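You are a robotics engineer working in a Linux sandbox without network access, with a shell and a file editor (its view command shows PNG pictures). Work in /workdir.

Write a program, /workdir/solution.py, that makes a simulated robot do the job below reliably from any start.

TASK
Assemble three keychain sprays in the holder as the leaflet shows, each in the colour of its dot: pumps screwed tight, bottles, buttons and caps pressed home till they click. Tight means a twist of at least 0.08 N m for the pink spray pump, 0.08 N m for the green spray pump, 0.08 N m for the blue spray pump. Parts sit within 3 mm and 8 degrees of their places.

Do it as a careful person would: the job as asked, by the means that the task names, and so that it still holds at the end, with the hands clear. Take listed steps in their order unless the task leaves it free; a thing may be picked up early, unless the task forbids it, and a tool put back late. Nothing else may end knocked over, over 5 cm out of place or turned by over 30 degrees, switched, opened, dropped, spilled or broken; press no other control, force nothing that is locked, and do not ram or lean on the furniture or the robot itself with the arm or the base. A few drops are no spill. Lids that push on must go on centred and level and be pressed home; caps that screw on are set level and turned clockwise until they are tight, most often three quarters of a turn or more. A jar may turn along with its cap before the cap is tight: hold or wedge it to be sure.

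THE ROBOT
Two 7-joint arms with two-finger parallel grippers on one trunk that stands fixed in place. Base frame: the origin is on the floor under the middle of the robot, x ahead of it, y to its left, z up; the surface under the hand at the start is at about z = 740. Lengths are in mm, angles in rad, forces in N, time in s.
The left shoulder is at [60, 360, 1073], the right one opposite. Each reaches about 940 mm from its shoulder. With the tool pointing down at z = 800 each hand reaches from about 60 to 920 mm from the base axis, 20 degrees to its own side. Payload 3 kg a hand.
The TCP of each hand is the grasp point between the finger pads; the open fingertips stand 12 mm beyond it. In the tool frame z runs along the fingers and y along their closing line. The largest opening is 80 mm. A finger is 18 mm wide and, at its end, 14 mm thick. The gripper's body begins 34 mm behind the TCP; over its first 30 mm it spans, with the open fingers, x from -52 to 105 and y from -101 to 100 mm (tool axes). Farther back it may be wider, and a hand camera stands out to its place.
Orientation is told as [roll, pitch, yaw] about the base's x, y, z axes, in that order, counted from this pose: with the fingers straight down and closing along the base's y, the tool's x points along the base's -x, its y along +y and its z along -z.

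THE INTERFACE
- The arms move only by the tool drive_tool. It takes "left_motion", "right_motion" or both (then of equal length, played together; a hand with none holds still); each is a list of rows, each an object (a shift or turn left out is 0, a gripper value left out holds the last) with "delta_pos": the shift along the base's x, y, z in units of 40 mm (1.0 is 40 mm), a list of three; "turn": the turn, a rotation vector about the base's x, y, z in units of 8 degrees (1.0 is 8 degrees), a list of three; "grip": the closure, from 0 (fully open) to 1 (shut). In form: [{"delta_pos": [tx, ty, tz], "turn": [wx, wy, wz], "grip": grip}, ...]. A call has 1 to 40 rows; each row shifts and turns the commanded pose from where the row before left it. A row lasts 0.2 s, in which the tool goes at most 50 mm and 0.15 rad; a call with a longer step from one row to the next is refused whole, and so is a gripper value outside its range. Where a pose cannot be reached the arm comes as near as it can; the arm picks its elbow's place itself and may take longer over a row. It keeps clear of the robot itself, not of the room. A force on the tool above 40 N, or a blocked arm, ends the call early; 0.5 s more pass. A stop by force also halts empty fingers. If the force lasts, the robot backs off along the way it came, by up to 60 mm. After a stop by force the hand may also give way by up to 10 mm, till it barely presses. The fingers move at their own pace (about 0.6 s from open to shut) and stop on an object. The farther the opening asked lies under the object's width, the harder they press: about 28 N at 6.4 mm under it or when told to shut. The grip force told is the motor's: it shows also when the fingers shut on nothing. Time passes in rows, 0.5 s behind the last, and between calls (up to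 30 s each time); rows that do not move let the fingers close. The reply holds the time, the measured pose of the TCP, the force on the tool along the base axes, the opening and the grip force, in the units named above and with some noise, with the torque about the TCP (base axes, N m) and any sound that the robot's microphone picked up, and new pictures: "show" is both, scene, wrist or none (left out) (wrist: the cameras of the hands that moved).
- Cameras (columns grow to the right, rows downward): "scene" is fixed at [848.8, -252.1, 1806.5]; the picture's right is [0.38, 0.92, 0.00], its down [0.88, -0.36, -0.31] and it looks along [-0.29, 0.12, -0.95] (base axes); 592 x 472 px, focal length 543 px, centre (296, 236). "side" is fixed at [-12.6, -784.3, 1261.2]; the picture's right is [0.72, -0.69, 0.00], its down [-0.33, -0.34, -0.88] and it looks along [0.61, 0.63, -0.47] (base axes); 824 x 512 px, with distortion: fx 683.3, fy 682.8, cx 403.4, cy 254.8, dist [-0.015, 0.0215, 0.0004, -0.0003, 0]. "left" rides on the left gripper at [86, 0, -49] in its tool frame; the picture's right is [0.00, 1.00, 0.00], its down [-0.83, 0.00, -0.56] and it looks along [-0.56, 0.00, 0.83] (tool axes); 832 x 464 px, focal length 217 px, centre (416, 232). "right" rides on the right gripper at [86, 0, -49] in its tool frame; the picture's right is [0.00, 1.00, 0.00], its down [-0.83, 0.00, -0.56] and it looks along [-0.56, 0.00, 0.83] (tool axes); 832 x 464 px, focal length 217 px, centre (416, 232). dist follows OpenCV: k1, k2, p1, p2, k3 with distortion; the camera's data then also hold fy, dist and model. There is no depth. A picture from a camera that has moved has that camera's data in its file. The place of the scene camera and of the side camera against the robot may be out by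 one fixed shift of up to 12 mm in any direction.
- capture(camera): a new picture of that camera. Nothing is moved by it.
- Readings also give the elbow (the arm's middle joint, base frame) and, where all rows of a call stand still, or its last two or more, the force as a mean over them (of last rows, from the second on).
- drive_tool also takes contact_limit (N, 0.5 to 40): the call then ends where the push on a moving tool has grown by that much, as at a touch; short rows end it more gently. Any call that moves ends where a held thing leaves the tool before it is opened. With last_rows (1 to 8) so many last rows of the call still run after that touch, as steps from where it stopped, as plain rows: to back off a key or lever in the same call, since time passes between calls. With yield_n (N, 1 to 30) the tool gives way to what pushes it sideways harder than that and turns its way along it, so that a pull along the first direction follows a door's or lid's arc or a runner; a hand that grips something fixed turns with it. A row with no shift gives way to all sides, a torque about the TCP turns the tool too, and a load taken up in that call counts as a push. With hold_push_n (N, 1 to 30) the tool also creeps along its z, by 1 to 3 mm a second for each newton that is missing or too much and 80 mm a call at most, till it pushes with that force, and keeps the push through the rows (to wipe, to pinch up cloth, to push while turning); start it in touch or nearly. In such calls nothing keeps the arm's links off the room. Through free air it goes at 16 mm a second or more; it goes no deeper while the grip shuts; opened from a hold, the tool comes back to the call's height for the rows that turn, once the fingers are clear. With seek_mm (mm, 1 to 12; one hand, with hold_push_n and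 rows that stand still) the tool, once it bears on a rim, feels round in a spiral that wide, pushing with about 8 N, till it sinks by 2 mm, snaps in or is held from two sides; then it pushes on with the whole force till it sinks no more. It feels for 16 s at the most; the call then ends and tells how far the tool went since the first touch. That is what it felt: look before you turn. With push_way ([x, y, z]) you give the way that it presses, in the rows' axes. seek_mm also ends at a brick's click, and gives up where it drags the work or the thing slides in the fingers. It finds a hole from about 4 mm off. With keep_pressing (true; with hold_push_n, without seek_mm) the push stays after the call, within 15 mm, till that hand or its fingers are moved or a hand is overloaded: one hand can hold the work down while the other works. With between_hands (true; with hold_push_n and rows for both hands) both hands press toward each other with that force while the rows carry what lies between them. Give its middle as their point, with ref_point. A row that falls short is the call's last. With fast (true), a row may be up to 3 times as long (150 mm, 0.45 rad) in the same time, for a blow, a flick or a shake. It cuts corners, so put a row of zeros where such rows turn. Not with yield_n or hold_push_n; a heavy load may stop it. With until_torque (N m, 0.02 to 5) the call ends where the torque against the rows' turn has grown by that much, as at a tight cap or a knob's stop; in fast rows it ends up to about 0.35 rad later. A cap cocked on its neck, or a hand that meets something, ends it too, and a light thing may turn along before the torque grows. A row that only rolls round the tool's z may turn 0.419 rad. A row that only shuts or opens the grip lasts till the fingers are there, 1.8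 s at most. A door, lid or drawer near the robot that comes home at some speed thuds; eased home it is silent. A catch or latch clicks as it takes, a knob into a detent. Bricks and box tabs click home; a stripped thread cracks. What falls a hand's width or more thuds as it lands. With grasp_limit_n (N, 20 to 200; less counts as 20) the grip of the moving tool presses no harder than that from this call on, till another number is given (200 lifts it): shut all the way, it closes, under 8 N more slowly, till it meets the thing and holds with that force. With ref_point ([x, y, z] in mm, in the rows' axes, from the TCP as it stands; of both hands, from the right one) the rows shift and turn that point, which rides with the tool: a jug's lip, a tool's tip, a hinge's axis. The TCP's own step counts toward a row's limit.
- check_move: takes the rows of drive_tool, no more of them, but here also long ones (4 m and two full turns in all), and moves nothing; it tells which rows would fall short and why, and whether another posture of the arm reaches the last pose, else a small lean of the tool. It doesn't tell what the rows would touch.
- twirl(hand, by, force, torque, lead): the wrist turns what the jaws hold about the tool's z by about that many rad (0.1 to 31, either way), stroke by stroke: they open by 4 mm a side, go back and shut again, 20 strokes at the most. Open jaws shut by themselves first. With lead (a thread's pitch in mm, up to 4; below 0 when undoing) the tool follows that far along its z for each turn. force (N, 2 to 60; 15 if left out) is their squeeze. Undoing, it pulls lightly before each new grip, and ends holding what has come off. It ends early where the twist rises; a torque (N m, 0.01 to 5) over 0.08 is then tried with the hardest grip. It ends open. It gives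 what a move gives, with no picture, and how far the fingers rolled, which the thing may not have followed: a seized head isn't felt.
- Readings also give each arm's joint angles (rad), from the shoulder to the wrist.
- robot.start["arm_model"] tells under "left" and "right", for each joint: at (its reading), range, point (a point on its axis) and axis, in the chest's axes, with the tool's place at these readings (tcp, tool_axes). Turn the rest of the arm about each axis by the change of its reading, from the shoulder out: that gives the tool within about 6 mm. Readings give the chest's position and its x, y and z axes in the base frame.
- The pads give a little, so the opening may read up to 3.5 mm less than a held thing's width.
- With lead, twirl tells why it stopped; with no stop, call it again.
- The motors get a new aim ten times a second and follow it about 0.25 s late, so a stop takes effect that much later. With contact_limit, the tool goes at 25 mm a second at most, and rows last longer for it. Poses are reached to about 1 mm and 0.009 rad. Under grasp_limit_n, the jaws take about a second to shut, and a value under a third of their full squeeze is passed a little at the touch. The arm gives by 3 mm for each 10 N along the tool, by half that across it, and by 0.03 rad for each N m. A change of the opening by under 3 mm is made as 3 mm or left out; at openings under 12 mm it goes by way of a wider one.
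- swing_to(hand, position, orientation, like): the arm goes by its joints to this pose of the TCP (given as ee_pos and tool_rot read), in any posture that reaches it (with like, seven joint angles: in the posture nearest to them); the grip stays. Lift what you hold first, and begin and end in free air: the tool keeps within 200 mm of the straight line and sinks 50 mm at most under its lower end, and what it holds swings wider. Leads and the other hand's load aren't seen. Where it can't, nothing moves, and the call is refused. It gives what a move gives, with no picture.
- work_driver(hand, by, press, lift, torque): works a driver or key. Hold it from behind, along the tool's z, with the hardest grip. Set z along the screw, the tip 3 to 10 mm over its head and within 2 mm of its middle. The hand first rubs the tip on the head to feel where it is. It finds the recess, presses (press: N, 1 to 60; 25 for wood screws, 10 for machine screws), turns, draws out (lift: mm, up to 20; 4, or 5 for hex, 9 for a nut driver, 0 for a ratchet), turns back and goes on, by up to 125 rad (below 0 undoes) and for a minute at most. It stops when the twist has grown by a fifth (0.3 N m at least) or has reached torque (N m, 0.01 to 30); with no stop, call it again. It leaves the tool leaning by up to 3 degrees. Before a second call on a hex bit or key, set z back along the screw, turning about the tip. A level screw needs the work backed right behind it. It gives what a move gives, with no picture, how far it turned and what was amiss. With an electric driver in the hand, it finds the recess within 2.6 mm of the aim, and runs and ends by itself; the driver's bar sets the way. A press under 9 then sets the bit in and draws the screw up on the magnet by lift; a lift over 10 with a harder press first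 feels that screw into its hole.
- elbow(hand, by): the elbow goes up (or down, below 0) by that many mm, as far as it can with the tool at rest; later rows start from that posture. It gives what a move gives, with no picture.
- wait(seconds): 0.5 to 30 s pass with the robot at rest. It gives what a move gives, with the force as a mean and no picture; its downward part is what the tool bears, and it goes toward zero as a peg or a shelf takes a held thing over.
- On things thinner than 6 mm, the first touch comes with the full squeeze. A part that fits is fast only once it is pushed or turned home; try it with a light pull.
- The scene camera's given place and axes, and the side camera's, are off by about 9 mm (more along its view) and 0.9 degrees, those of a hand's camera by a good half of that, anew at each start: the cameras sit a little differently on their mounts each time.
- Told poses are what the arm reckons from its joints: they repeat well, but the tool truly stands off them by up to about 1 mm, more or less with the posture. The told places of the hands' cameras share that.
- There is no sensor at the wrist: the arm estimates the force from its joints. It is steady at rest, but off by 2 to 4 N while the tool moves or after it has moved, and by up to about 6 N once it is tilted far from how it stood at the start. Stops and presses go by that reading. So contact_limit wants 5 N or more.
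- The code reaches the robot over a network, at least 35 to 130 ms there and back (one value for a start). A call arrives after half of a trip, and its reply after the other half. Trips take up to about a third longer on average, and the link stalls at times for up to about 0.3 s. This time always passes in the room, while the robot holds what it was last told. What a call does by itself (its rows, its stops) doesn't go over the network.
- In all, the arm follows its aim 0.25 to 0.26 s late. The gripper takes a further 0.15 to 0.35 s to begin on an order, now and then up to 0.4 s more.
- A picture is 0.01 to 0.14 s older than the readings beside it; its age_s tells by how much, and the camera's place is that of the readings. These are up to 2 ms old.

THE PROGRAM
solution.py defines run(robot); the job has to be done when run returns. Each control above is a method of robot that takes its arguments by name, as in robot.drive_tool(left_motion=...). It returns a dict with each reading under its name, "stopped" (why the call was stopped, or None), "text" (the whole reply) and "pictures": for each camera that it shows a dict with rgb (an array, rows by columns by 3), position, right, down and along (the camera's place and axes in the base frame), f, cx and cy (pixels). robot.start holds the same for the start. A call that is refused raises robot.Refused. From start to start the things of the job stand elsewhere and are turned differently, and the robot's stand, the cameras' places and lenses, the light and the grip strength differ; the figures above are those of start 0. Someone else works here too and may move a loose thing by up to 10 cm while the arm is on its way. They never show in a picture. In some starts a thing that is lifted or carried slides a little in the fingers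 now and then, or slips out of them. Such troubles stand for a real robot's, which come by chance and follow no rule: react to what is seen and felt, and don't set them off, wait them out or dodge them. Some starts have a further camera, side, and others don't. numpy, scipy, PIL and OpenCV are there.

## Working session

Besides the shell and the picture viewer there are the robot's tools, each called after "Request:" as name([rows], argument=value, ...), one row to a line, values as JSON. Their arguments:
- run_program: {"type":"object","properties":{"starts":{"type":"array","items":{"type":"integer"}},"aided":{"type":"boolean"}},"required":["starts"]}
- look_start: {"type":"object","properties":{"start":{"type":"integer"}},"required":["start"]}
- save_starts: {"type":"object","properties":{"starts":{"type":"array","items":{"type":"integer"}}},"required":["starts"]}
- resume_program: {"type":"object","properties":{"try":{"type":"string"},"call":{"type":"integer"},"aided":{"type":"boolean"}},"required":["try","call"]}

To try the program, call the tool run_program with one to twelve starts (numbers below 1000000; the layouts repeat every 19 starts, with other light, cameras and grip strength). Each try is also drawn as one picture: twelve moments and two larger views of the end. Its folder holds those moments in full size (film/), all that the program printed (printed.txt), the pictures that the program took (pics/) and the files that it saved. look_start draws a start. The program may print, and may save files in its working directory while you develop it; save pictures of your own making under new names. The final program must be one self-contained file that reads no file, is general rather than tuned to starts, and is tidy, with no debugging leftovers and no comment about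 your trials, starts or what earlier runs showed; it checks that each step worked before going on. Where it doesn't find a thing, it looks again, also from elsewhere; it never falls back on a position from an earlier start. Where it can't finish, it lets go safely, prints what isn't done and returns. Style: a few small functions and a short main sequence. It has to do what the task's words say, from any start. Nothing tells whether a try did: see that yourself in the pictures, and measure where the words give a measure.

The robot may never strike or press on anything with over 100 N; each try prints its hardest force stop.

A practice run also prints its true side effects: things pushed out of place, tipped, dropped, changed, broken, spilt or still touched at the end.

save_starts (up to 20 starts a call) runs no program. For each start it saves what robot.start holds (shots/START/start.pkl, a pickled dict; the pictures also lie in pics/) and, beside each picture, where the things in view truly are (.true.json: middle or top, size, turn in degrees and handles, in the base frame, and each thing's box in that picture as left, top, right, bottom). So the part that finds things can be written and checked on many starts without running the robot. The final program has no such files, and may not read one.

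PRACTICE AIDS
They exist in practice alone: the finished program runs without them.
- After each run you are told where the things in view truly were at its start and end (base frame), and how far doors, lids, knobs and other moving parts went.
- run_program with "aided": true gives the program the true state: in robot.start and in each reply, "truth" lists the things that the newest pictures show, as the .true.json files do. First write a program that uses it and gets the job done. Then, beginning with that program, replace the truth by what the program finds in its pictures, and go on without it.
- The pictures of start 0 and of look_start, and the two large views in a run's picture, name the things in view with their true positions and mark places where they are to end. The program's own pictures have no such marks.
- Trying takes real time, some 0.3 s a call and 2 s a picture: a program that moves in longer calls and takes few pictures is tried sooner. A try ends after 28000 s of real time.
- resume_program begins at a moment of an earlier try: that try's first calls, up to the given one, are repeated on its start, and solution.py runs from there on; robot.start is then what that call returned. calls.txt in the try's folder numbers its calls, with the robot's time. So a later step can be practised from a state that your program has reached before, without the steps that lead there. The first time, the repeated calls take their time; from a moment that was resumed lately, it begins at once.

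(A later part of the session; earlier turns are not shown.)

```bash
cd /workdir && cat src/h_work.py
```

```text
# ------------------------------------------------------------------ handling a part

def close_in(arm, goal):
    """Bring the open hand round a part, gently, and give up if it meets something on the way."""
    arm.line(goal @ shift(z=-APPROACH + 12))
    arm.line(goal, 25, contact_limit=7)
    if norm((arm.tool - goal)[:3, 3]) > 3.5:
        raise Trouble(f'the {arm.name} hand met something')


def take(arm, part, grasp, views):
    """Pick the part up, after a last look from just over it."""
    bench = arm.bench
    bench.other(arm).park()
    arm.grip(grasp.opening)
    arm.swing(part.pose @ grasp.reach @ shift(z=-APPROACH))
    view = arm.look()
    if not is_there(bench, part, [view]):
        raise Trouble(f'the {part} has been moved')
    settle(bench, part, views + [view])
    tool = part.pose @ grasp.reach
    way = way_out(bench, part, tool, grasp.hold, min(grasp.opening, part.kind.width))
    close_in(arm, tool)
    width = TUBE if grasp.use == 'pass' and part.kind is PUMP else part.kind.width
    x, _, z = apply(inv(tool), arm.tool[:3, 3])
    arm.pinch(part, grasp.hold @ shift(x, 0, z), *((0, grasp.opening - 5) if grasp.use == 'move' else (width, width)))
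    for T in way or [tool @ shift(z=-APPROACH)]:
        arm.line(T, 70)


def hand_over(giver):
    """Pass the held part to the other hand, which takes it from its top."""
    part, taker = giver.part, giver.bench.other(giver)
    for _ in range(3):
        place = meeting(giver, part, giver.hold)
        if place is None:
            raise Trouble(f'there is no room to pass the {part} on')
        give, hold = place
        giver.swing(give)
        taker.grip(part.kind.width + 10)
        taker.swing(give @ inv(giver.hold) @ hold @ shift(z=-APPROACH - 10))
        if measure_hold(giver, [giver.look(), taker.look()]) < 5:
            break
        taker.park()
    hold = (meeting(giver, part, giver.hold) or place)[1]
    goal = giver.tool @ inv(giver.hold) @ hold
    close_in(taker, goal)
    taker.pinch(part, hold @ shift(z=(inv(goal) @ taker.tool)[2, 3]), part.kind.width, part.kind.width)
    giver.let_go()
    for arm in giver, taker:
        arm.line(arm.tool @ shift(z=-APPROACH))
    giver.park()
    return taker


def handy(bench, part, where):
    """Whether the part, lying so, could be taken squarely when its turn comes and the stacks have grown."""
    poses = [other.pose for other in bench.parts]
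    for other in bench.parts:
        if KINDS.index(other.kind) <= KINDS.index(part.kind):
            other.pose = where if other is part else bench.seat(other)
    plan = choose(bench, part, [grasp for grasp in square_options(bench, part) if grasp.cost < 5])
    for other, T in zip(bench.parts, poses):
        other.pose = T
    return plan is not None


def free_places(arm):
    """Poses in which the held part could rest on the mat, the roomiest first."""
    bench, kind = arm.bench, arm.part.kind
    spots = apply(bench.holder, np.mgrid[-130:50:15, -360:361:15, -19:-18].reshape(3, -1).T)
    tall = bench.screens + [s for part in bench.parts for s in moved(bench.seat(part), part.kind.solids)]
    merit = (np.minimum(distance(spots + (0, 0, 10), bench.things()), 70) + 0.4 * np.minimum(distance(spots, tall), 110)
             - 0.04 * np.abs(spots[:, 1] - arm.side * 170))
    attitudes = [resting(kind, T @ inv(arm.hold)) for T in (arm.tool, DOWN)] + [spin(y=45) @ DOWN @ inv(arm.hold)]
    for attitude in attitudes:
        attitude[:3, 3] = 0
        points, left = apply(attitude, skin(kind.solids, 3)), merit.copy()
        lifted = shift(*-(points.min(0) + points.max(0))[:2] / 2, -points[:, 2].min()) @ attitude
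        for _ in range(6 * ((attitude @ arm.hold)[2, 2] < -0.55)):
            spot = spots[np.argmax(left)]
            left[norm(spots - spot, axis=1) < 50] = -np.inf
            poses = shift(*spot) @ spin(z=np.arange(0, 360, 30)) @ lifted
            yield from sorted(poses, key=lambda T: arm.bother(T @ arm.hold) - 0.5 * T[0, 2])


def set_down(arm):
    """Put the held part on a free spot, if possible one from which it can be taken well."""
    bench, part, hold = arm.bench, arm.part, arm.hold
    places = list(islice((T for T in free_places(arm) if gap_to(apply(T, skin(part.kind.solids, 5)), bench.things()) > 12
                          and can_reach(arm, part, shift(z=1) @ T @ hold, min(arm.width + 12, 80))), 16))
    if not places:
        raise Trouble(f'there is no room to put the {part} down')
    where = next((T for T in places if handy(bench, part, T)), places[0])
    arm.swing(shift(z=55) @ where @ hold)
    arm.line(shift(z=20) @ where @ hold)
    lower(arm, where @ hold, 1.5)
    part.pose = arm.tool @ inv(hold)
    arm.let_go()
    arm.line(arm.tool @ shift(z=-APPROACH))


def pick(bench, part, squarely=True):
    """Measure the part and take it, or else a neighbour that is in the way: the arm, and what its grasp is good for."""
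    arm = bench.nearest_arms(part)[0]
    views = inspect(arm, part)
    plan = squarely and orient(arm, part, views) and choose(bench, part, square_options(bench, part))
    plan = plan or choose(bench, part, loose_options(bench, part))
    if plan:
        take(plan[0], part, plan[1], views)
        return plan[0], plan[1].use
    loose = [other for other in bench.parts if other is not part and not other.fitted and other.pose is not None]
    if not (squarely and loose):
        raise Trouble(f'there is no way to take the {part}')
    return pick(bench, min(loose, key=lambda other: distance(part.pose[None, :3, 3], other.solids())[0]), False)


def fetch(bench, part):
    """Get the part into a hand that holds it from its top, and return that arm."""
    for _ in range(5):
        arm, use = pick(bench, part)
        if use == 'pass':
            arm = hand_over(arm)
        if use == 'fit' or use == 'pass' and part.kind is not BUTTON:
            return arm
        set_down(arm)
    raise Trouble(f'the {part} could not be brought upright')


# ------------------------------------------------------------------ fitting a part

TORQUE = 0.14       # N m, well over what counts as tight
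PITCH, THREAD = 3, 6


def lower(arm, goal, beyond=5):
    """Lower the hand till it touches, and tell how far over the goal it then is."""
    if (arm.tool - goal)[2, 3] < 14 or not arm.line(shift(z=12) @ goal, 25, contact_limit=6):
        arm.line(shift(z=-beyond) @ goal, 10, contact_limit=6)
    return (arm.tool - goal)[2, 3]


def feel_in(arm, goal):
    """Lower the part onto its seat; where it lands on a rim, try again a little aside. Tell whether it is on."""
    clicks = arm.bench.clicks
    for x, y in ((0, 0), (1.7, 0), (-1.7, 0), (0, 1.7), (0, -1.7), (3.4, 0), (-3.4, 0)):
        aim = shift(*goal[:2, :2] @ (x, y)) @ goal
        if x or y:
            arm.line(shift(z=4) @ arm.tool, 30)
            arm.line(shift(z=(arm.tool - aim)[2, 3]) @ aim, 30)
        if lower(arm, aim) < arm.part.kind.rim or arm.bench.clicks > clicks:
            return True
    return False


def put_on(arm):
    """Bring the held part over its stack, see how it sits in the fingers, and lower it on."""
    bench, part = arm.bench, arm.part
    stack = [s for other in bench.parts if other.fitted and other.colour == part.colour for s in other.solids()]
    rise = hull(bench.fixtures[0], *stack)[:, 2].max() - hull(*moved(bench.seat(part), part.kind.solids))[:, 2].min()

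    def goal():
        seat = best_seat(arm, part, arm.hold)
        if seat is None:
            raise Trouble(f'the {part} cannot be brought to its seat')
        return seat @ arm.hold

    arm.swing(shift(z=rise + 35) @ goal())
    for _ in range(2):
        measure_hold(arm, [arm.look()] + ([side_view(arm)] if part.kind in (BOTTLE, PUMP) else []))
        arm.swing(shift(z=rise + 12) @ (aim := goal()))
        if feel_in(arm, aim):
            return
        arm.line(shift(z=rise + 35) @ aim, 60)
    raise Trouble(f'the {part} does not go on')


def press(arm, clicks, pushes):
    """Push down harder and harder till there has been a click, and tell whether there has."""
    for push in pushes:
        if arm.bench.clicks <= clicks:
            arm.drive([{}] * 6, hold_push_n=push, push_way=[0, 0, -1])
    return arm.bench.clicks > clicks


def press_with_fingertips(arm, part, clicks):
    """Press a part that the grip could not push home, and tell whether it has clicked or is right down."""
    top = hull(*part.solids())[:, 2].max()
    goal = shift(*part.pose[:2, 3], top + 12) @ spin(z=heading(-arm.tool[:3, 0])) @ DOWN
    arm.grip(0)
    arm.line(shift(z=15) @ goal)
    lower(arm, goal)
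    home = press(arm, clicks, (16, 24, 32)) or (arm.tool - goal)[2, 3] < 1
    arm.line(shift(z=45) @ goal)
    return home


def screw_tight(arm, part):
    """Grip the pump anew, upright, turn it till the twist is there, and tell whether it has come down its thread."""
    goal = shift(*part.pose[:2, 3], part.pose[2, 3] + part.kind.tips + 12) @ spin(z=heading(-arm.tool[:3, 0])) @ DOWN
    arm.line(shift(z=THREAD) @ goal, 30)
    for _ in range(3):
        reply = arm.call('twirl', hand=arm.name, by=15, force=20, torque=TORQUE, lead=PITCH)
        if reply['stopped']:
            return 'twist' in reply['stopped'] and (arm.tool - goal)[2, 3] < THREAD / 2
    return False


def sits_well(arm, part):
    """Whether the part shows on its seat, and a collar's ring toward the dot; it is given the pose that shows."""
    bench, seat, view = arm.bench, part.pose, arm.look()
    if not is_there(bench, part, [view]):
        raise Trouble(f'the {part} is not on its seat')
    if part.kind is COLLAR:
        part.pose = variants(part, [view], [])[0][0]
        fit(part, [view], bench.round(part), slack=(1, 1, 0.1, 0.1, 0.1, 9), reaches=(4, 3))
    return angle(part.pose[:3, 0], seat[:3, 0]) < 5


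def fit_part(arm):
    """Put the held part on its stack and make it fast."""
    part, clicks = arm.part, arm.bench.clicks
    put_on(arm)
    fast = not part.kind.clicks or press(arm, clicks, (12, 17, 22))
    arm.let_go()
    part.pose = arm.bench.seat(part)
    if part.kind is PUMP:
        fast = screw_tight(arm, part)
    arm.line(shift(z=50) @ arm.tool)
    if not (fast or part.kind.clicks and press_with_fingertips(arm, part, clicks)):
        raise Trouble(f'the {part} is not fast')
    part.fitted = sits_well(arm, part)


# ------------------------------------------------------------------ the job

def back_off(arm):
    """Free the hand: draw it back along its fingers, put down what it holds, and park it."""
    if arm.part is None and arm.width < 12:
        arm.grip(14)
    if room([arm.tool], arm.width, arm.bench.obstacles(arm), 30) < 30:
        arm.line(arm.tool @ shift(z=-APPROACH - 15), 60)
    if arm.part:
        set_down(arm)
    arm.park()


def next_step(bench):
    """Clear one part out of a corner that the stacks would shut, or else fit the next one."""
    loose = [part for part in bench.parts if not part.fitted]
    due = [part for part in loose if part.kind is loose[0].kind and part.pose is not None]
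    if not due:
        raise Trouble(f'the {loose[0]} was not found')
    for part in loose:
        if part.pose is not None and part.chances:
            part.chances -= 1
            if not handy(bench, part, part.pose):
                set_down(pick(bench, part, squarely=False)[0])
            part.chances = 0
    part = next((part for part in due if choose(bench, part, square_options(bench, part))), due[0])
    fit_part(fetch(bench, part))


def attempt(bench, step, *arguments):
    try:
        step(*arguments)
    except (Trouble, bench.robot.Refused) as trouble:
        print(f'Trouble: {trouble}')


def assemble(bench):
    survey(bench)
    for _ in range(2 * len(bench.parts)):
        if not all(part.fitted for part in bench.parts):
            next_step(bench)


def run(robot):
    bench = Bench(robot)
    for _ in range(20):
        attempt(bench, assemble, bench)
        for arm in sorted(bench.arms, key=lambda arm: arm.part is not None):
            attempt(bench, back_off, arm)
        if all(part.fitted for part in bench.parts):
            return
    print('Not done:', ', '.join(str(part) for part in bench.parts if not part.fitted))
```

```bash
cd /workdir && cat src/f_grasp.py src/e_bench.py
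```

```text
# ------------------------------------------------------------------ choosing a grasp

# The use is to 'fit' the part, to 'pass' it to the other hand, or only to 'move' it to where it can be taken better.
# reach is the open tool's pose in the part's frame, and hold the same once the fingers have shut.
Grasp = namedtuple('Grasp', 'cost use reach hold opening')
APPROACH = 45
TUBE = 3.3


def from_top(tips, roll):
    return spin(z=roll) @ shift(z=tips + 12) @ DOWN


def rolls(kind):
    return range(0, 360, 90 if kind.square else 10)


@cache
def square_grasps(kind):
    """The grasps that hold a part squarely: from its top to fit it, and from its side or foot to pass it on."""
    found = [(0.4 * higher + kind.faces_dot * min(abs(roll - 180) / 25, 2.5), 'fit',
              from_top(kind.tips + higher, roll), kind.width)
             for roll in rolls(kind) for higher in ((0,) if kind is COLLAR else (0, 4))]
    for roll, lean, (depth, cost) in product(rolls(kind), range(75, 181, 15), ((9, 0), (7, 0.2), (5, 0.6))):
        hold = spin(z=roll) @ spin(y=-lean) @ DOWN @ shift(z=depth - 12)
        top = apply(hold, [(-9, 0, 12), (9, 0, 12)])[:, 2].max()
        for lower in {PUMP: (0, 15), COLLAR: ()}.get(kind, [0]):
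            found.append((2 + cost + abs(lean - 90) / 60 + lower / 15, 'pass', shift(z=kind.split - lower - top) @ hold,
                          TUBE if kind is PUMP else kind.width))
    return [Grasp(cost + tight, use, hold, hold, max(width + spare, 13))
            for cost, use, hold, width in found for spare, tight in ((14, 0), (8, 1))]


def handles(kind):
    """Where a part can be pinched at all: a cost, a frame whose y is the closing line, and whether it may roll."""
    half = kind.solids[0].half
    spots = [(abs(share), share * half[2]) for share in (-0.6, 0, 0.6)]
    spots += {PUMP: [(0.5, -28), (1, -40), (1.5, -52), (2, -64)], BOTTLE: [(1, 44)]}.get(kind, [])
    found = [(cost, shift(z=z) @ spin(z=roll), not kind.square) for cost, z in spots for roll in rolls(kind)[::1 if kind.square else 3]]
    if kind not in (BOTTLE, COLLAR):
        points = [(7, 0, 3)] if kind is PUMP else [(0, 0, 0), (half[0] - 4, 0, 0)]
        found += [(1 + point[0] / half[0], spin(z=roll) @ shift(*point) @ spin(x=side), False)
                  for point in points for roll in range(0, 360, 30) for side in (90, -90)]
    return map(np.array, zip(*found))


def crowding(bench, part, tools, openings):
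    """A cost, for each of many poses of the hand, of leaning and of coming near things; high where it would touch."""
    tips = ROUGH_FINGERS + np.sign(ROUGH_FINGERS) * (0, 0.5, 0) * np.reshape(openings, (-1, 1, 1))
    hand = np.concatenate([apply(tools, ROUGH_PALM), apply(tools, tips)], 1)
    gap, over = gap_to(hand, bench.things(part), 12), gap_to(hand, bench.floor, 2)
    faults = np.clip([3 - gap, 1.3 - over, 40 * (tools[:, 2, 2] + 0.6)], 0, None).sum(0)
    return 5 * (1 + tools[:, 2, 2]) + 5 * np.exp(-np.maximum(gap, 0) / 4) + 3 * faults


def square_options(bench, part):
    grasps = [grasp for grasp in square_grasps(part.kind) if part.pose[2, :3] @ grasp.reach[:3, 2] < -0.6]
    if not grasps:
        return []
    costs, _, reaches, _, openings = map(np.array, zip(*grasps))
    costs += crowding(bench, part, part.pose @ reaches, openings)
    return [grasp._replace(cost=cost) for cost, grasp in zip(costs, grasps) if cost < 7]


def loose_options(bench, part):
    """Grasps for a part in a tight corner, found by trial; the fingers may meet it askew and draw it in as they shut."""
    base, frames, rolling = handles(part.kind)
    own, random = skin(part.kind.solids, part.kind.width / 7), np.random.default_rng(bench.surveys)
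    low, high = np.array([(-20, -1000, -6, 2.5, -40, -33), (20, 1000, 6, 9, 40, 33)])

    def build(i, x):
        roll, lean, aside, depth, skew, offset = x.T
        hold = frames[i] @ spin(z=roll * rolling[i]) @ spin(y=lean) @ DOWN @ shift(aside, 0, depth - 12)
        return hold @ spin(z=skew) @ shift(y=offset), hold

    def rate(i, x):
        reach, hold = build(i, x)
        between = apply(inv(reach), own)
        swept = (np.abs(between[..., 0]) < 11) & (between[..., 2] < 14)
        opening = np.maximum(2 * (np.abs(between[..., 1]) * swept).max(1) + 9, 13)
        sunk = -gap_to(apply(part.pose @ reach @ inv(hold), own[::7]), bench.floor + bench.things(part), 0)
        cost = (base[i] + (x[:, 2] / 6) ** 2 + ((9 - x[:, 3]) / 5) ** 2 + np.abs(x[:, 4]) / 15 + np.abs(x[:, 5]) / 12
                + 3 * np.clip([sunk - 4, opening - 79], 0, None).sum(0))
        return cost + crowding(bench, part, part.pose @ reach, opening), opening

    i, x = random.integers(len(frames), size=20000), random.uniform(low, high, (20000, 6))
    x[:, 4:] *= random.random((len(x), 2)) < 0.6
    down = np.flatnonzero((part.pose @ build(i, x)[0])[:, 2, 2] < -0.65)[:2000]
    costs = rate(i[down], x[down])[0]
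    keep = np.argsort(costs)[:200]
    i, x, costs = i[down][keep], x[down][keep], costs[keep]
    for scale in np.geomspace(1.5, 0.25, 50):
        step = random.normal(size=x.shape) * (7, 7, 3, 2, 10, 8) * scale * (random.random(x.shape) < 0.5)
        tried = np.clip(x + step, low, high)
        new = rate(i, tried)[0]
        x[new < costs], costs = tried[new < costs], np.minimum(new, costs)
    return [Grasp(cost, 'move', reach, hold, opening)
            for cost, reach, hold, opening in zip(costs, *build(i, x), rate(i, x)[1]) if cost < 14 and opening <= 80]


@cache
def hand_skin(opening):
    return np.concatenate([skin(fingers(opening), 4), PALM_SKIN])


def room(tools, opening, solids, within=15):
    """The least gap between the solids and the hand in these poses."""
    return gap_to(apply(np.array(tools), hand_skin(round(opening))), solids, within).min()


def can_reach(arm, part, tool, opening, back=APPROACH):
    """Whether the hand can come along its fingers to a pose by the part."""
    way, solids = tool @ shift(z=-np.linspace(0, back, 6)), arm.bench.things(part)
    return (room(way[:1], opening, arm.bench.floor, 1) > 0.7 and room(way, opening, solids, 3) > 2 and
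            room(way[-1:], opening, solids, 7) > 6.5 and arm.reaches(way[0]) and arm.reaches(way[-1]))


def way_out(bench, part, tool, hold, width):
    """The poses by which a part is taken into the open: straight back, or sideways from under something."""
    solids, load = bench.things(part), skin(moved(inv(hold), part.kind.solids), 4)
    for back, far, turn in product((14, 35, 85), (0, 35, 70), range(0, 360, 45)):
        start = tool @ shift(z=-back)
        aside = shift(*spin(z=turn)[:3, 0] * far) @ start
        way = np.array([start + (aside - start) * share for share in (0.25, 0.5, 0.75)] + list(shift(z=np.arange(0, 76, 15)) @ aside))
        if (far or not turn) and gap_to(apply(way, load), solids, 2).min() > 1.5 and room(way, width, solids, 2) > 1.5:
            return [start] + [aside] * (far > 0) + [shift(z=50) @ aside]


def best_seat(arm, part, hold):
    """The part's pose on its seat, turned as suits the hand best; or None."""
    seats = arm.bench.seat(part) @ spin(z=np.arange(0, 1 if part.kind.faces_dot else 360, 90))
    costs = crowding(arm.bench, part, seats @ hold, part.kind.width + 12) + [arm.bother(seat @ hold) for seat in seats]
    return next((seat for seat in seats[np.argsort(costs)] if can_reach(arm, part, seat @ hold, part.kind.width + 12, 70)), None)


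def meeting(giver, part, hold):
    """Where the hands pass a part over the mat, both leaning alike: the giver's pose and the taker's hold; or None."""
    bench, kind = giver.bench, part.kind
    taker, solids = bench.other(giver), bench.floor + bench.things(part)
    lean = spin(x=taker.side * angle(hold[:3, 2], (0, 0, -1)) / 2) @ spin(z=taker.side * 90) @ DOWN
    roll = min(rolls(kind), key=lambda roll: (lean @ inv(hold) @ from_top(0, roll))[0, 0])
    giving = moved(hold, PALM + fingers(TUBE if kind is PUMP else kind.width))
    takes = from_top(np.arange(max(kind.tips, kind.split + 1.5), kind.solids[0].half[2] - 3, 0.5)[:24], roll)
    take = next((take for take in takes if room([take], kind.width + 10, giving, 2) > 1.3), None)
    if take is None:
        return None
    for z, x, y in product((100, 130, 160, 200), (-80, -120, -30), (0, -80, 80)):
        give = shift(bench.holder[0, 3] + x, y, HOLDER_TOP + z) @ lean
        where = give @ inv(hold)
        poses = where @ take, give, where @ take @ shift(z=-APPROACH), give @ shift(z=-APPROACH)
        if room(poses, kind.width + 10, solids) > 12 and gap_to(skin(moved(where, kind.solids), 6), solids) > 15:
            if taker.reaches(poses[0]) and giver.reaches(give) and taker.reaches(poses[2]):
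                return give, take


def workable(arm, part, grasp):
    """Whether the arm can take the part so, bring it out, and do with it what the grasp is for."""
    tool = part.pose @ grasp.reach
    if (room([grasp.reach], grasp.opening, part.kind.solids, 1) < 0.5 or not can_reach(arm, part, tool, grasp.opening)
            or not way_out(arm.bench, part, tool, grasp.hold, min(grasp.opening, part.kind.width))):
        return False
    if grasp.use == 'pass':
        place = meeting(arm, part, grasp.hold)
        return place is not None and best_seat(arm.bench.other(arm), part, place[1]) is not None
    return grasp.use == 'move' or best_seat(arm, part, grasp.hold) is not None


def choose(bench, part, grasps):
    """The best arm and grasp, out of some, for the part as it lies; or None."""
    options = [(grasp.cost + handicap + arm.bother(part.pose @ grasp.reach), arm, grasp)
               for arm, handicap in zip(bench.nearest_arms(part), (0, 1.5)) for grasp in grasps
               if norm(part.pose[:3, 3] - arm.joints.points[0]) < 940]
    return next(((arm, grasp) for _, arm, grasp in sorted(options, key=first)[:120] if workable(arm, part, grasp)), None)

# ------------------------------------------------------------------ the bench

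class Bench:
    """The robot's two arms and what is known about the things in front of them."""

    def __init__(self, robot):
        self.robot, self.readings = robot, dict(robot.start)
        self.arms = [Arm(self, 'left'), Arm(self, 'right')]
        self.holder, self.dots = None, {}
        self.floor = self.fixtures = self.furniture = self.screens = []
        self.surveys = self.clicks = 0
        self.parts = [Part(kind, colour) for kind in KINDS for colour in COLOURS]

    def other(self, arm):
        return self.arms[arm is self.arms[0]]

    def nearest_arms(self, part):
        return sorted(self.arms, key=lambda arm: -arm.side * part.pose[1, 3])

    def things(self, but=None):
        """What stands on or round the table."""
        return self.fixtures + [s for part in self.parts if part is not but for s in part.solids()]

    def obstacles(self, arm):
        return self.floor + self.things() + self.other(arm).body()

    def seat(self, part):
        return self.holder @ shift(0, self.dots[part.colour][1], part.kind.seat) @ spin(z=180)

    def round(self, part):
        """What may hide the part in a picture, each solid with its colour."""
        return ([(None, s) for s in self.screens] +
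                [(p.colour, s) for p in self.parts if p is not part for s in p.solids()[:len(p.kind.shapes)]])

    def set_holder(self, holder):
        self.holder = holder
        self.floor, self.fixtures = moved(holder, [TABLE, MAT]), moved(holder, [HOLDER, WALL] + RACK + LEAFLET + CLUTTER + POSTS)
        self.furniture, self.screens = self.floor + self.fixtures, moved(holder, [HOLDER] + RACK + LEAFLET + CLUTTER)
        for arm in self.arms:
            arm.rest[1, 3] = holder[1, 3] - 50 + arm.side * 470


def find_holder(bench):
    """Find the row of dots in the first pictures, or else in new ones from higher up."""
    def views():
        pictures = bench.robot.start['pictures']
        yield from (View(pictures[name]) for name in ('right', 'left', 'scene'))
        for (x, y), arm in product(((480, 180), (400, 260), (560, 160)), bench.arms):
            arm.swing(shift(x, arm.side * y, 1020) @ DOWN)
            yield arm.look()

    row = next(filter(None, map(dot_row, views())), None)
    if row is None:
        raise Trouble('the holder was not found')
    order = sorted(COLOURS, key=lambda colour: row[colour][1])
    along = row[order[2]] - row[order[0]]
    bench.set_holder(pose(row[order[1]], (0, 0, heading(along) - 90)) @ shift(x=DOT_TO_POCKET))
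    bench.dots = {colour: (-DOT_TO_POCKET, DOT_PITCH * i, 0) for i, colour in enumerate(order, -1)}


def tour(bench, arm):
    """Pictures of the arm's half of the bench and of the holder, from all sides and each time from a little elsewhere."""
    views, (dx, dy, height) = [], ((0, 0, 180), (25, 40, 200), (-20, -30, 195))[bench.surveys % 3]
    bench.other(arm).park()
    arm.grip(80)
    for x, y, yaw in ((-170, 270, 0), (-150, 0, 0), (-40, -120, 65), (160, 250, 180), (100, 430, -85), (-70, 190, -65)):
        eye = shift(x + dx, arm.side * (y + dy), height)
        for more in (0, 25, -25, 50, -50):
            goal = bench.holder @ eye @ spin(z=arm.side * (yaw + more)) @ shift(x=86) @ DOWN
            if room([goal], 80, bench.obstacles(arm)) > 12 and arm.posture(goal)[0] is not None:
                arm.swing(goal)
                views.append(arm.look())
                break
    return views


def measure_holder(bench, tours):
    """Calibrate both hand cameras on the holder's dots, and make the arms agree on where it stands."""
    found = [calibrate(views, bench.holder, bench.dots) for views in tours]
    if any(result is None for result in found):
        raise Trouble("the holder's dots were not seen well enough")
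    (_, left), (_, right) = found
    bench.set_holder(pose((left + right)[:3, 3] / 2, turn_between(left, right) / 2) @ shift(*-left[:3, 3]) @ left)
    for arm, views, (fix, holder) in zip(bench.arms, tours, found):
        arm.fix, arm.bias = fix, shift(*(bench.holder - holder)[:3, 3])
        arm.white = np.median([view.white for view in views], axis=0)
        for view in views:
            view.camera = arm.bias @ view.camera


def survey(bench):
    """Look over the whole bench and find every part that is not fitted yet."""
    if bench.holder is None:
        find_holder(bench)
    tours = [tour(bench, arm) for arm in bench.arms]
    bench.surveys += 1
    if bench.arms[0].white is None:
        measure_holder(bench, tours)
    for part in bench.parts:
        part.pose = part.pose if part.fitted else None
    views = tours[0] + tours[1]
    for colour in COLOURS:
        part = next((part for part in bench.parts if part.colour == colour and not part.fitted), None)
        if part and bench.surveys > 1:
            share, T = trial(part, bench.seat(part), views, bench.round(part))
            part.pose = T if share > 0.5 and abs(T[2, 3] - bench.seat(part)[2, 3] - 3) < 5 else None
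    search(bench, views)
```

```bash
cd /workdir && cat src/g_look.py src/c_view.py
```

```text
# ------------------------------------------------------------------ looking closely

def resting(kind, T):
    """The pose, turned about the part's middle, in which it would lie still on a level surface."""
    ways = [spin(z=round(heading(T[2]) / 90) * 90 if kind.square else heading(T[2]))[:3, 0]] * (kind is not COLLAR)
    ways += [(0, 0, 1)] * (kind is not PUMP) + [(0, 0, -1)] * (kind not in (PUMP, BOTTLE))
    up = T[:3, :3] @ max(ways, key=T[2, :3].dot)
    axis = np.cross(up, (0, 0, 1))
    return pose(T[:3, 3], axis / (norm(axis) + 1e-9) * angle(up, (0, 0, 1))) @ shift(*-T[:3, 3]) @ T


def settle(bench, part, views):
    """Fit the part to the views as lying flat on the mat or the table, where it nearly does."""
    kind = part.kind
    if not kind.square and abs(part.pose[2, 2]) < 0.8:
        part.pose = part.pose @ spin(z=heading(part.pose[2]))
    level = resting(kind, part.pose)
    if norm(turn_between(part.pose, level)) < min(12, 4 + 50 / kind.solids[0].half[2]):
        bottom = apply(level, corners(kind.solids[0]))[:, 2].min()
        drop = min([bottom - s.pose[2, 3] - s.half[2] for s in bench.floor], key=abs)
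        part.pose = shift(z=-drop * (drop < 3)) @ level
        fit(part, views, bench.round(part), slack=(9, 9, 0.01 if drop < 3 else 9, 0.01, 0.01, 9), reaches=(4, 3))


def viewpoints(arm, part, views):
    """Poses of the tool from which its camera has a close view of the part that is unlike those taken; best first."""
    middle = part.pose[:3, 3]
    points, blockers = apply(part.pose, corners(part.kind.solids[0])[::3]), [s for _, s in arm.bench.round(part)]
    options = []
    for yaw, height, back in product(range(0, 360, 20), (40, 70, 100, 135), (0, 45, -45)):
        tool = shift(*middle) @ spin(z=yaw) @ shift(-back, 0, height + part.kind.width / 2) @ DOWN
        way = (tool @ arm.mount)[:3, 3] - middle
        alike = sum(np.exp(-(angle(way, view.eye - middle) / 50) ** 2) for view in views)
        hidden = in_the_way(points, middle + way, blockers).any(0).mean()
        options.append((norm(way) / 50 + 3 * alike + 4 * hidden + arm.bother(tool) + (back < 0), tool))
    return [tool for _, tool in sorted(options, key=first)]


def view_from(arm, tools):
    """A picture from the first of the poses that the arm can take."""
    arm.grip(80)
    for tool in tools:
        if room([tool], 80, arm.bench.obstacles(arm)) > 10 and arm.reaches(tool):
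            arm.swing(tool)
            return arm.look()
    raise Trouble(f'the {arm.name} arm finds no place to look from')


def side_view(arm):
    """A picture by the other arm of the held part, from the side on which a swivel in the fingers shows."""
    other, lower_end = arm.bench.other(arm), apply(arm.tool @ inv(arm.hold), (0, 0, -20))
    tools = [shift(*lower_end) @ spin(z=heading(arm.tool[:3, 1]) + side + aside) @ shift(-back, 0, height) @ DOWN
             for back, height in ((140, 20), (175, 45), (210, 70)) for aside in (30, -30, 10, -10) for side in (0, 180)]
    view = view_from(other, sorted(tools, key=lambda tool: other.side * (lower_end - tool[:3, 3])[1] > 20))
    other.park()
    return view


def is_there(bench, part, views):
    """Whether the part's colour shows where the views see the inside of its main piece."""
    points, blockers = apply(part.pose, 0.75 * corners(part.kind.solids[0])), [s for _, s in bench.round(part)]
    labels = np.concatenate([view.labels_at(view.project(points))[view.sees(points, blockers)] for view in views])
    return len(labels) < 10 or np.mean(labels == COLOURS.index(part.colour)) > 0.55


def aligned(bench, part, view):
    """The part's pose, shifted across a view till it matches that one picture."""
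    others, part = bench.round(part), Part(part.kind, part.colour, part.pose)
    fit(part, [view], others, slack=(1, 1, 0.1, 0.1, 0.1, 0.1), axes=view.camera[:3, :3], reaches=(3, 3))
    return part.pose


def hollow(bench, part, views):
    """How sure the views are (-1 to 1) that a cup's dark, open end is where its pose has it, and not at its other end."""
    end, hole, lip = part.kind.mouth
    ring = spin(z=np.arange(0, 360, 30))[:, :3, 0]
    ring /= np.abs(ring).max(1, keepdims=True) ** (0.8 * part.kind.square)
    total = weight = 0
    hollow.raw = []
    for view, sign in product(views, (1, -1)):
        T = aligned(bench, part, view)
        points = apply(T, np.array([ring * r + (0, 0, sign * end) for r in (lip, hole, 0.65 * hole, 0.3 * hole)]))
        facing = np.cos(np.radians(angle(view.eye - points[0].mean(0), sign * end * T[:3, 2])))
        if facing > 0.4 and view.sees(points.reshape(-1, 3), [s for _, s in bench.round(part)]).all():
            light = np.log(view.sample(view.project(points)).mean(-1) + 8)
            darker = np.quantile(light[0], 0.3) - np.quantile(light[1:], 0.12)
            hollow.raw.append(round(float(sign * darker), 2))
            total += sign * facing * np.clip(darker / 0.13 - 1, -1, 1)
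            weight += facing
    return total / (weight + 0.5)


def nozzle(bench, part, view):
    """How far from the button's x its pale nozzle shows in a view, and how well the view faces it (0 if it isn't seen)."""
    T = aligned(bench, part, view)
    turns = heading(apply(inv(T), view.eye)) + np.arange(-70, 71, 2)
    rich = view.richness(apply(T @ spin(z=turns), [(6.5, 0, z) for z in (1.2, 2, 2.8, -1.5, -2.2, -3)]), part.colour)
    plain = np.quantile(rich, 0.7)
    paler = np.clip(rich[:, 3:].mean(1), 0, plain) - np.clip(rich[:, :3].mean(1), 0, plain)
    paler = ndimage.uniform_filter1d(paler / plain, 3)
    spots = ndimage.label(paler > 0.5 * paler.max())[0]
    spot = spots == spots[np.argmax(paler)]
    turn = np.average(turns[spot], weights=np.maximum(paler[spot] - 0.5 * paler.max(), 1e-9))
    nozzle.info = round(paler.max(), 2)
    return turn, (paler.max() > 0.5 and not spot[[0, -1]].any()) * np.cos(np.radians(turn - turns.mean()))


def locate(bench, part, views):
    """Fit the part to close views, and tell whether it is there."""
    middle, starts = part.pose[:3, 3], [part.pose]
    if part.kind in (BUTTON, CAP):
        starts += [shift(*middle)] + [pose(middle, (0, 0, yaw)) @ spin(y=90) for yaw in range(0, 180, 30)]
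    share, part.pose = max([trial(part, T, views, bench.round(part)) for T in starts], key=first)
    part.share = share
    settle(bench, part, views)
    return share > 0.4 and is_there(bench, part, views)


def orient(arm, part, views):
    """Settle which end of a cup is its top, and where an upright button's nozzle points; tell whether that is sure."""
    bench = arm.bench
    while part.kind.mouth:
        sure = hollow(bench, part, views)
        part.pose = part.pose @ spin(x=180 * (sure < 0))
        if abs(sure) > 0.4:
            if part.kind is not BUTTON or part.pose[2, 2] < 0.7:
                break
            turn, seen = max((nozzle(bench, part, view) for view in views), key=itemgetter(1))
            if seen:
                part.pose = part.pose @ spin(z=turn)
                break
        if len(views) == 7:
            return False
        views.append(view_from(arm, viewpoints(arm, part, views)))
        if not locate(bench, part, views):
            raise Trouble(f'the {part} has been moved')
    return True


def inspect(arm, part):
    """Measure from close by how the part lies, following it if it has been moved, and return the views."""
    bench = arm.bench
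    bench.other(arm).park()
    for _ in range(2):
        views = []
        for _ in range(2):
            views.append(view_from(arm, viewpoints(arm, part, views)))
        if locate(bench, part, views):
            return views
        part.pose = None
        search(bench, views)
        if part.pose is None:
            break
    raise Trouble(f'the {part} is not where it was')


def measure_hold(arm, views):
    """Measure how the part sits in the fingers, in which it may have slid or swivelled; tell how far it has moved."""
    kind, tool, others, results = arm.part.kind, arm.tool, arm.bench.round(arm.part), []
    for view in views:
        view.hand = view.hand + moved(tool, fingers(arm.width))
    ray = apply(inv(tool), views[0].eye) - inv(arm.hold)[:3, 3]
    axes = (tool @ spin(y=np.degrees(np.arctan2(ray[0], ray[2]))))[:3, :3]
    for swivel in (0, 12, -12, 24, -24):
        held = Part(kind, arm.part.colour, tool @ spin(y=swivel) @ inv(arm.hold))
        if kind is COLLAR:
            held.pose = variants(held, views, others)[0][0]
        share = fit(held, views, others, (4, 0.3, 4 if views[1:] else 0.4, 0.2, 2, 0.2), axes, (9, 7, 5, 3, 3))
        results.append((share - abs(swivel) / 200, held.pose))
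    share, held.pose = max(results, key=first)
    if share < 0.2:
        raise Trouble(f'the {held} does not show in the hand')
    if kind is PUMP and arm.width > 2 * TUBE:
        middle = held.pose[:3, 3]
        poses = pose(middle, np.outer(np.arange(-15, 15.5, 0.5), tool[:3, 1])) @ shift(*-middle) @ held.pose
        scores = tube_scores([(views[-1], [], [])], middle, poses[:, :3, 2])
        plain = np.flatnonzero(scores > 0.85 * scores.max())
        measure_hold.tube = scores.round(2)
        held.pose = poses[int(np.median(plain))] if scores.max() > 0.3 else held.pose
    if kind is COLLAR:
        fit(held, views, others, (0.5, 0.5, 0.5, 0.2, 0.2, 9), tool[:3, :3], (4, 3))
    points, before = hull(*kind.solids), arm.hold
    slide = norm(apply(held.pose, points) - apply(tool @ inv(arm.hold), points), axis=1).max()
    if slide < 3 and not views[1:]:
        held.pose = tool @ inv(arm.hold)
    if kind is BUTTON and not views[1:]:
        turn, seen = nozzle(arm.bench, held, views[0])
        held.pose = held.pose @ spin(z=turn * (seen > 0))
    arm.hold = inv(held.pose) @ tool
    measure_hold.info = share, arm.hold, before
    return slide

# ------------------------------------------------------------------ pictures

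# For each colour: its way in the plane of log(red/green), log(blue/green), and how far out it begins.
HUES = {'pink': ((0.97, 0.24), 0.18), 'green': ((-0.88, -0.47), 0.15), 'blue': ((-0.65, 0.76), 0.135)}
# For each colour: weights of red, green and blue that give nothing on the mat and the table.
TINTS = {'pink': (1, -1.45, 0.45), 'green': (-1, 1.45, -0.45), 'blue': (-1, 0, 1)}


def camera_pose(picture):
    T = shift(*picture['position'])
    T[:3, :3] = Rotation.from_matrix(np.c_[picture['right'], picture['down'], picture['along']]).as_matrix()
    return T


class View:
    """A picture with its camera's pose, its colours labelled, and the hand that shows in it."""

    def __init__(self, picture, white=None):
        self.rgb, self.f = np.ascontiguousarray(picture['rgb']), picture['f']
        self.centre = np.array([picture['cx'], picture['cy']]) - 0.5
        self.camera = self.told = camera_pose(picture)
        self.tool, self.hand = None, []
        logs = np.log(cv2.GaussianBlur(self.rgb.astype(np.float32), (0, 0), 0.7) + 4)
        chroma = logs[..., ::2] - logs[..., 1:2]
        if white is None:
            white = np.median(chroma[::4, ::4][logs[::4, ::4, 1] >= np.median(logs[::4, ::4, 1])], axis=0)
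        self.white, self.gain = white, np.exp([-white[0], 0, -white[1]])
        chroma -= white
        self.labels = np.full(chroma.shape[:2], -1, np.int8)
        for colour, ((a, b), least) in HUES.items():
            out, aside = chroma @ np.float32([a, b]), chroma @ np.float32([-b, a])
            self.labels[(out > least) & (np.abs(aside) < 0.45 * out + 0.03)] = COLOURS.index(colour)
        self.labels[[0, -1]] = self.labels[:, [0, -1]] = -1

    @property
    def eye(self):
        return self.camera[:3, 3]

    def project(self, points, camera=None):
        q = apply(inv(self.camera if camera is None else camera), points)
        return q[..., :2] / np.maximum(q[..., 2:], 1) * self.f + self.centre

    def on_level(self, pixel, z):
        ray = self.camera[:3, :3] @ np.r_[(pixel - self.centre) / self.f, 1]
        return self.eye + ray * (z - self.eye[2]) / ray[2]

    def inside(self, pixels, margin=3):
        return ((pixels > margin) & (pixels < np.array(self.rgb.shape[1::-1]) - 1 - margin)).all(-1)

    def sees(self, points, solids=()):
        return self.inside(self.project(points)) & ~in_the_way(points, self.eye, self.hand + list(solids)).any(0)

    def labels_at(self, pixels):
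        at = np.int_(np.clip(pixels + 0.5, 0, np.array(self.labels.shape[::-1]) - 1))
        return self.labels[at[..., 1], at[..., 0]]

    def richness(self, points, colour):
        """How strongly the colour shows at an array of points."""
        logs = np.log(self.sample(self.project(points)) + 2)
        return (logs[..., ::2] - logs[..., 1:2]) @ HUES[colour][0]

    def sample(self, pixels):
        """The balanced colours at an array of pixels."""
        flat = np.float32(pixels).reshape(-1, *pixels.shape[-2:])
        return cv2.remap(self.rgb, flat, None, cv2.INTER_LINEAR).reshape(*pixels.shape[:-1], 3) * self.gain


def dot_spots(view, colour):
    """The middles of the dot-sized patches of a colour, taken to lie at the holder's height."""
    _, _, stats, centres = cv2.connectedComponentsWithStats(np.uint8(view.labels == COLOURS.index(colour)))
    spots = []
    for area, pixel in zip(stats[1:, 4], centres[1:]):
        place, right, down = [view.on_level(pixel + d, HOLDER_TOP) for d in ((0, 0), (1, 0), (0, 1))]
        size = np.sqrt(area * norm(np.cross(right - place, down - place)) * 4 / np.pi)
        if area > 5 and 0.6 < size / DOT_SIZE < 1.45 and norm(place[:2]) < 1000:
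            spots.append(place)
    return spots


def dot_row(view):
    """The holder's three dots as {colour: place} if the view shows them."""
    rows = []
    for row in product(*[dot_spots(view, colour) for colour in COLOURS]):
        a, b, c = sorted(row, key=lambda place: place[1])
        error = max(abs(norm(a - c) / 2 - DOT_PITCH) / 3, norm((a + c) / 2 - b))
        if error < 2.5 and angle(c - a, (0, 1, 0)) < 20:
            rows.append((error, dict(zip(COLOURS, row))))
    return min(rows, key=lambda row: row[0])[1] if rows else None


def dot_pixel(view, colour, expected, within):
    """Where the middle of a dot lies in the picture, or None if the dot is not wholly in view."""
    place = min(dot_spots(view, colour), key=lambda spot: norm(spot - expected), default=None)
    if place is None or norm(place - expected) > within:
        return None
    offsets = np.stack(np.meshgrid(*[np.arange(-11, 11.5, 0.5)] * 2, [0]), -1)[:, :, 0]
    out = norm(offsets, axis=-1)
    for _ in range(2):
        tint = view.sample(view.project(place + offsets)) @ TINTS[colour]
        inner, outer = np.median(tint[out < 3.5]), np.median(tint[out > 8.5])
        weight = np.clip(((tint - outer) / max(inner - outer, 1) - 0.2) / 0.6, 0, 1) * (out < 9.5) + 1e-9
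        place = place + np.tensordot(weight, offsets) / weight.sum()
    size = np.sqrt(weight.sum() / np.pi)
    if abs(size / DOT_SIZE - 1) < 0.15 and view.sees(place + 0.7 * offsets[::11, ::11].reshape(-1, 3)).all():
        return view.project(place)


def shape_middle(pixels):
    moments = cv2.moments(cv2.convexHull(np.float32(pixels)))
    return np.array([moments['m10'], moments['m01']]) / moments['m00']


def pad_pixel(views, pad):
    """Where the middle of a black finger pad lies in the pictures."""
    u, v = np.int_(views[0].project(apply(views[0].tool, pad.pose[:3, 3])))
    grey = np.median([view.rgb[v - 50:v + 50, u - 45:u + 45].mean(-1) for view in views], axis=0)
    black = np.median(grey[45:55, 40:50])
    patches, _ = ndimage.label(ndimage.binary_opening(grey < black + 0.25 * (np.median(grey) - black), iterations=2))
    rows, columns = np.nonzero(patches == np.median(patches[45:55, 40:50]))
    return np.array([columns.mean() + u - 45, rows.mean() + v - 50])


def calibrate(views, holder, dots):
    """How a hand camera sits on its mount and where its arm finds the holder, from the dots and the open pads."""
    def unpack(x):
        return pose(x[:3], x[3:6]), holder @ pose(x[6:9], (0, 0, x[9]))

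    def errors(x):
        fix, found = unpack(x)
        misses = [view.project(apply(found, dots[colour]), view.told @ fix) - pixel for view, colour, pixel in seen]
        for pad, pixel in pads:
            outline = views[0].project(apply(views[0].tool, corners(pad)), views[0].told @ fix)
            misses.append(shape_middle(outline) - pixel)
        return np.r_[np.ravel(misses), x * (0.03, 0.03, 0.02, 0.3, 0.3, 0.3, 0, 0, 0.2, 0)]

    x, pads = np.zeros(10), []
    for within in (35, 6):
        seen = [(view, colour, dot_pixel(view, colour, apply(unpack(x)[1], dots[colour]), within))
                for view in views for colour in COLOURS]
        seen = [entry for entry in seen if entry[2] is not None]
        if len(seen) < 7:
            return None
        x = x + least_squares(lambda dx: errors(x + dx - 1), np.ones(10), loss='soft_l1', f_scale=0.3, diff_step=0.01).x - 1
        for view in views:
            view.camera = view.told @ unpack(x)[0]
        pads = [(pad, pad_pixel(views, pad)) for pad in OPEN_PADS]
    return unpack(x)
```

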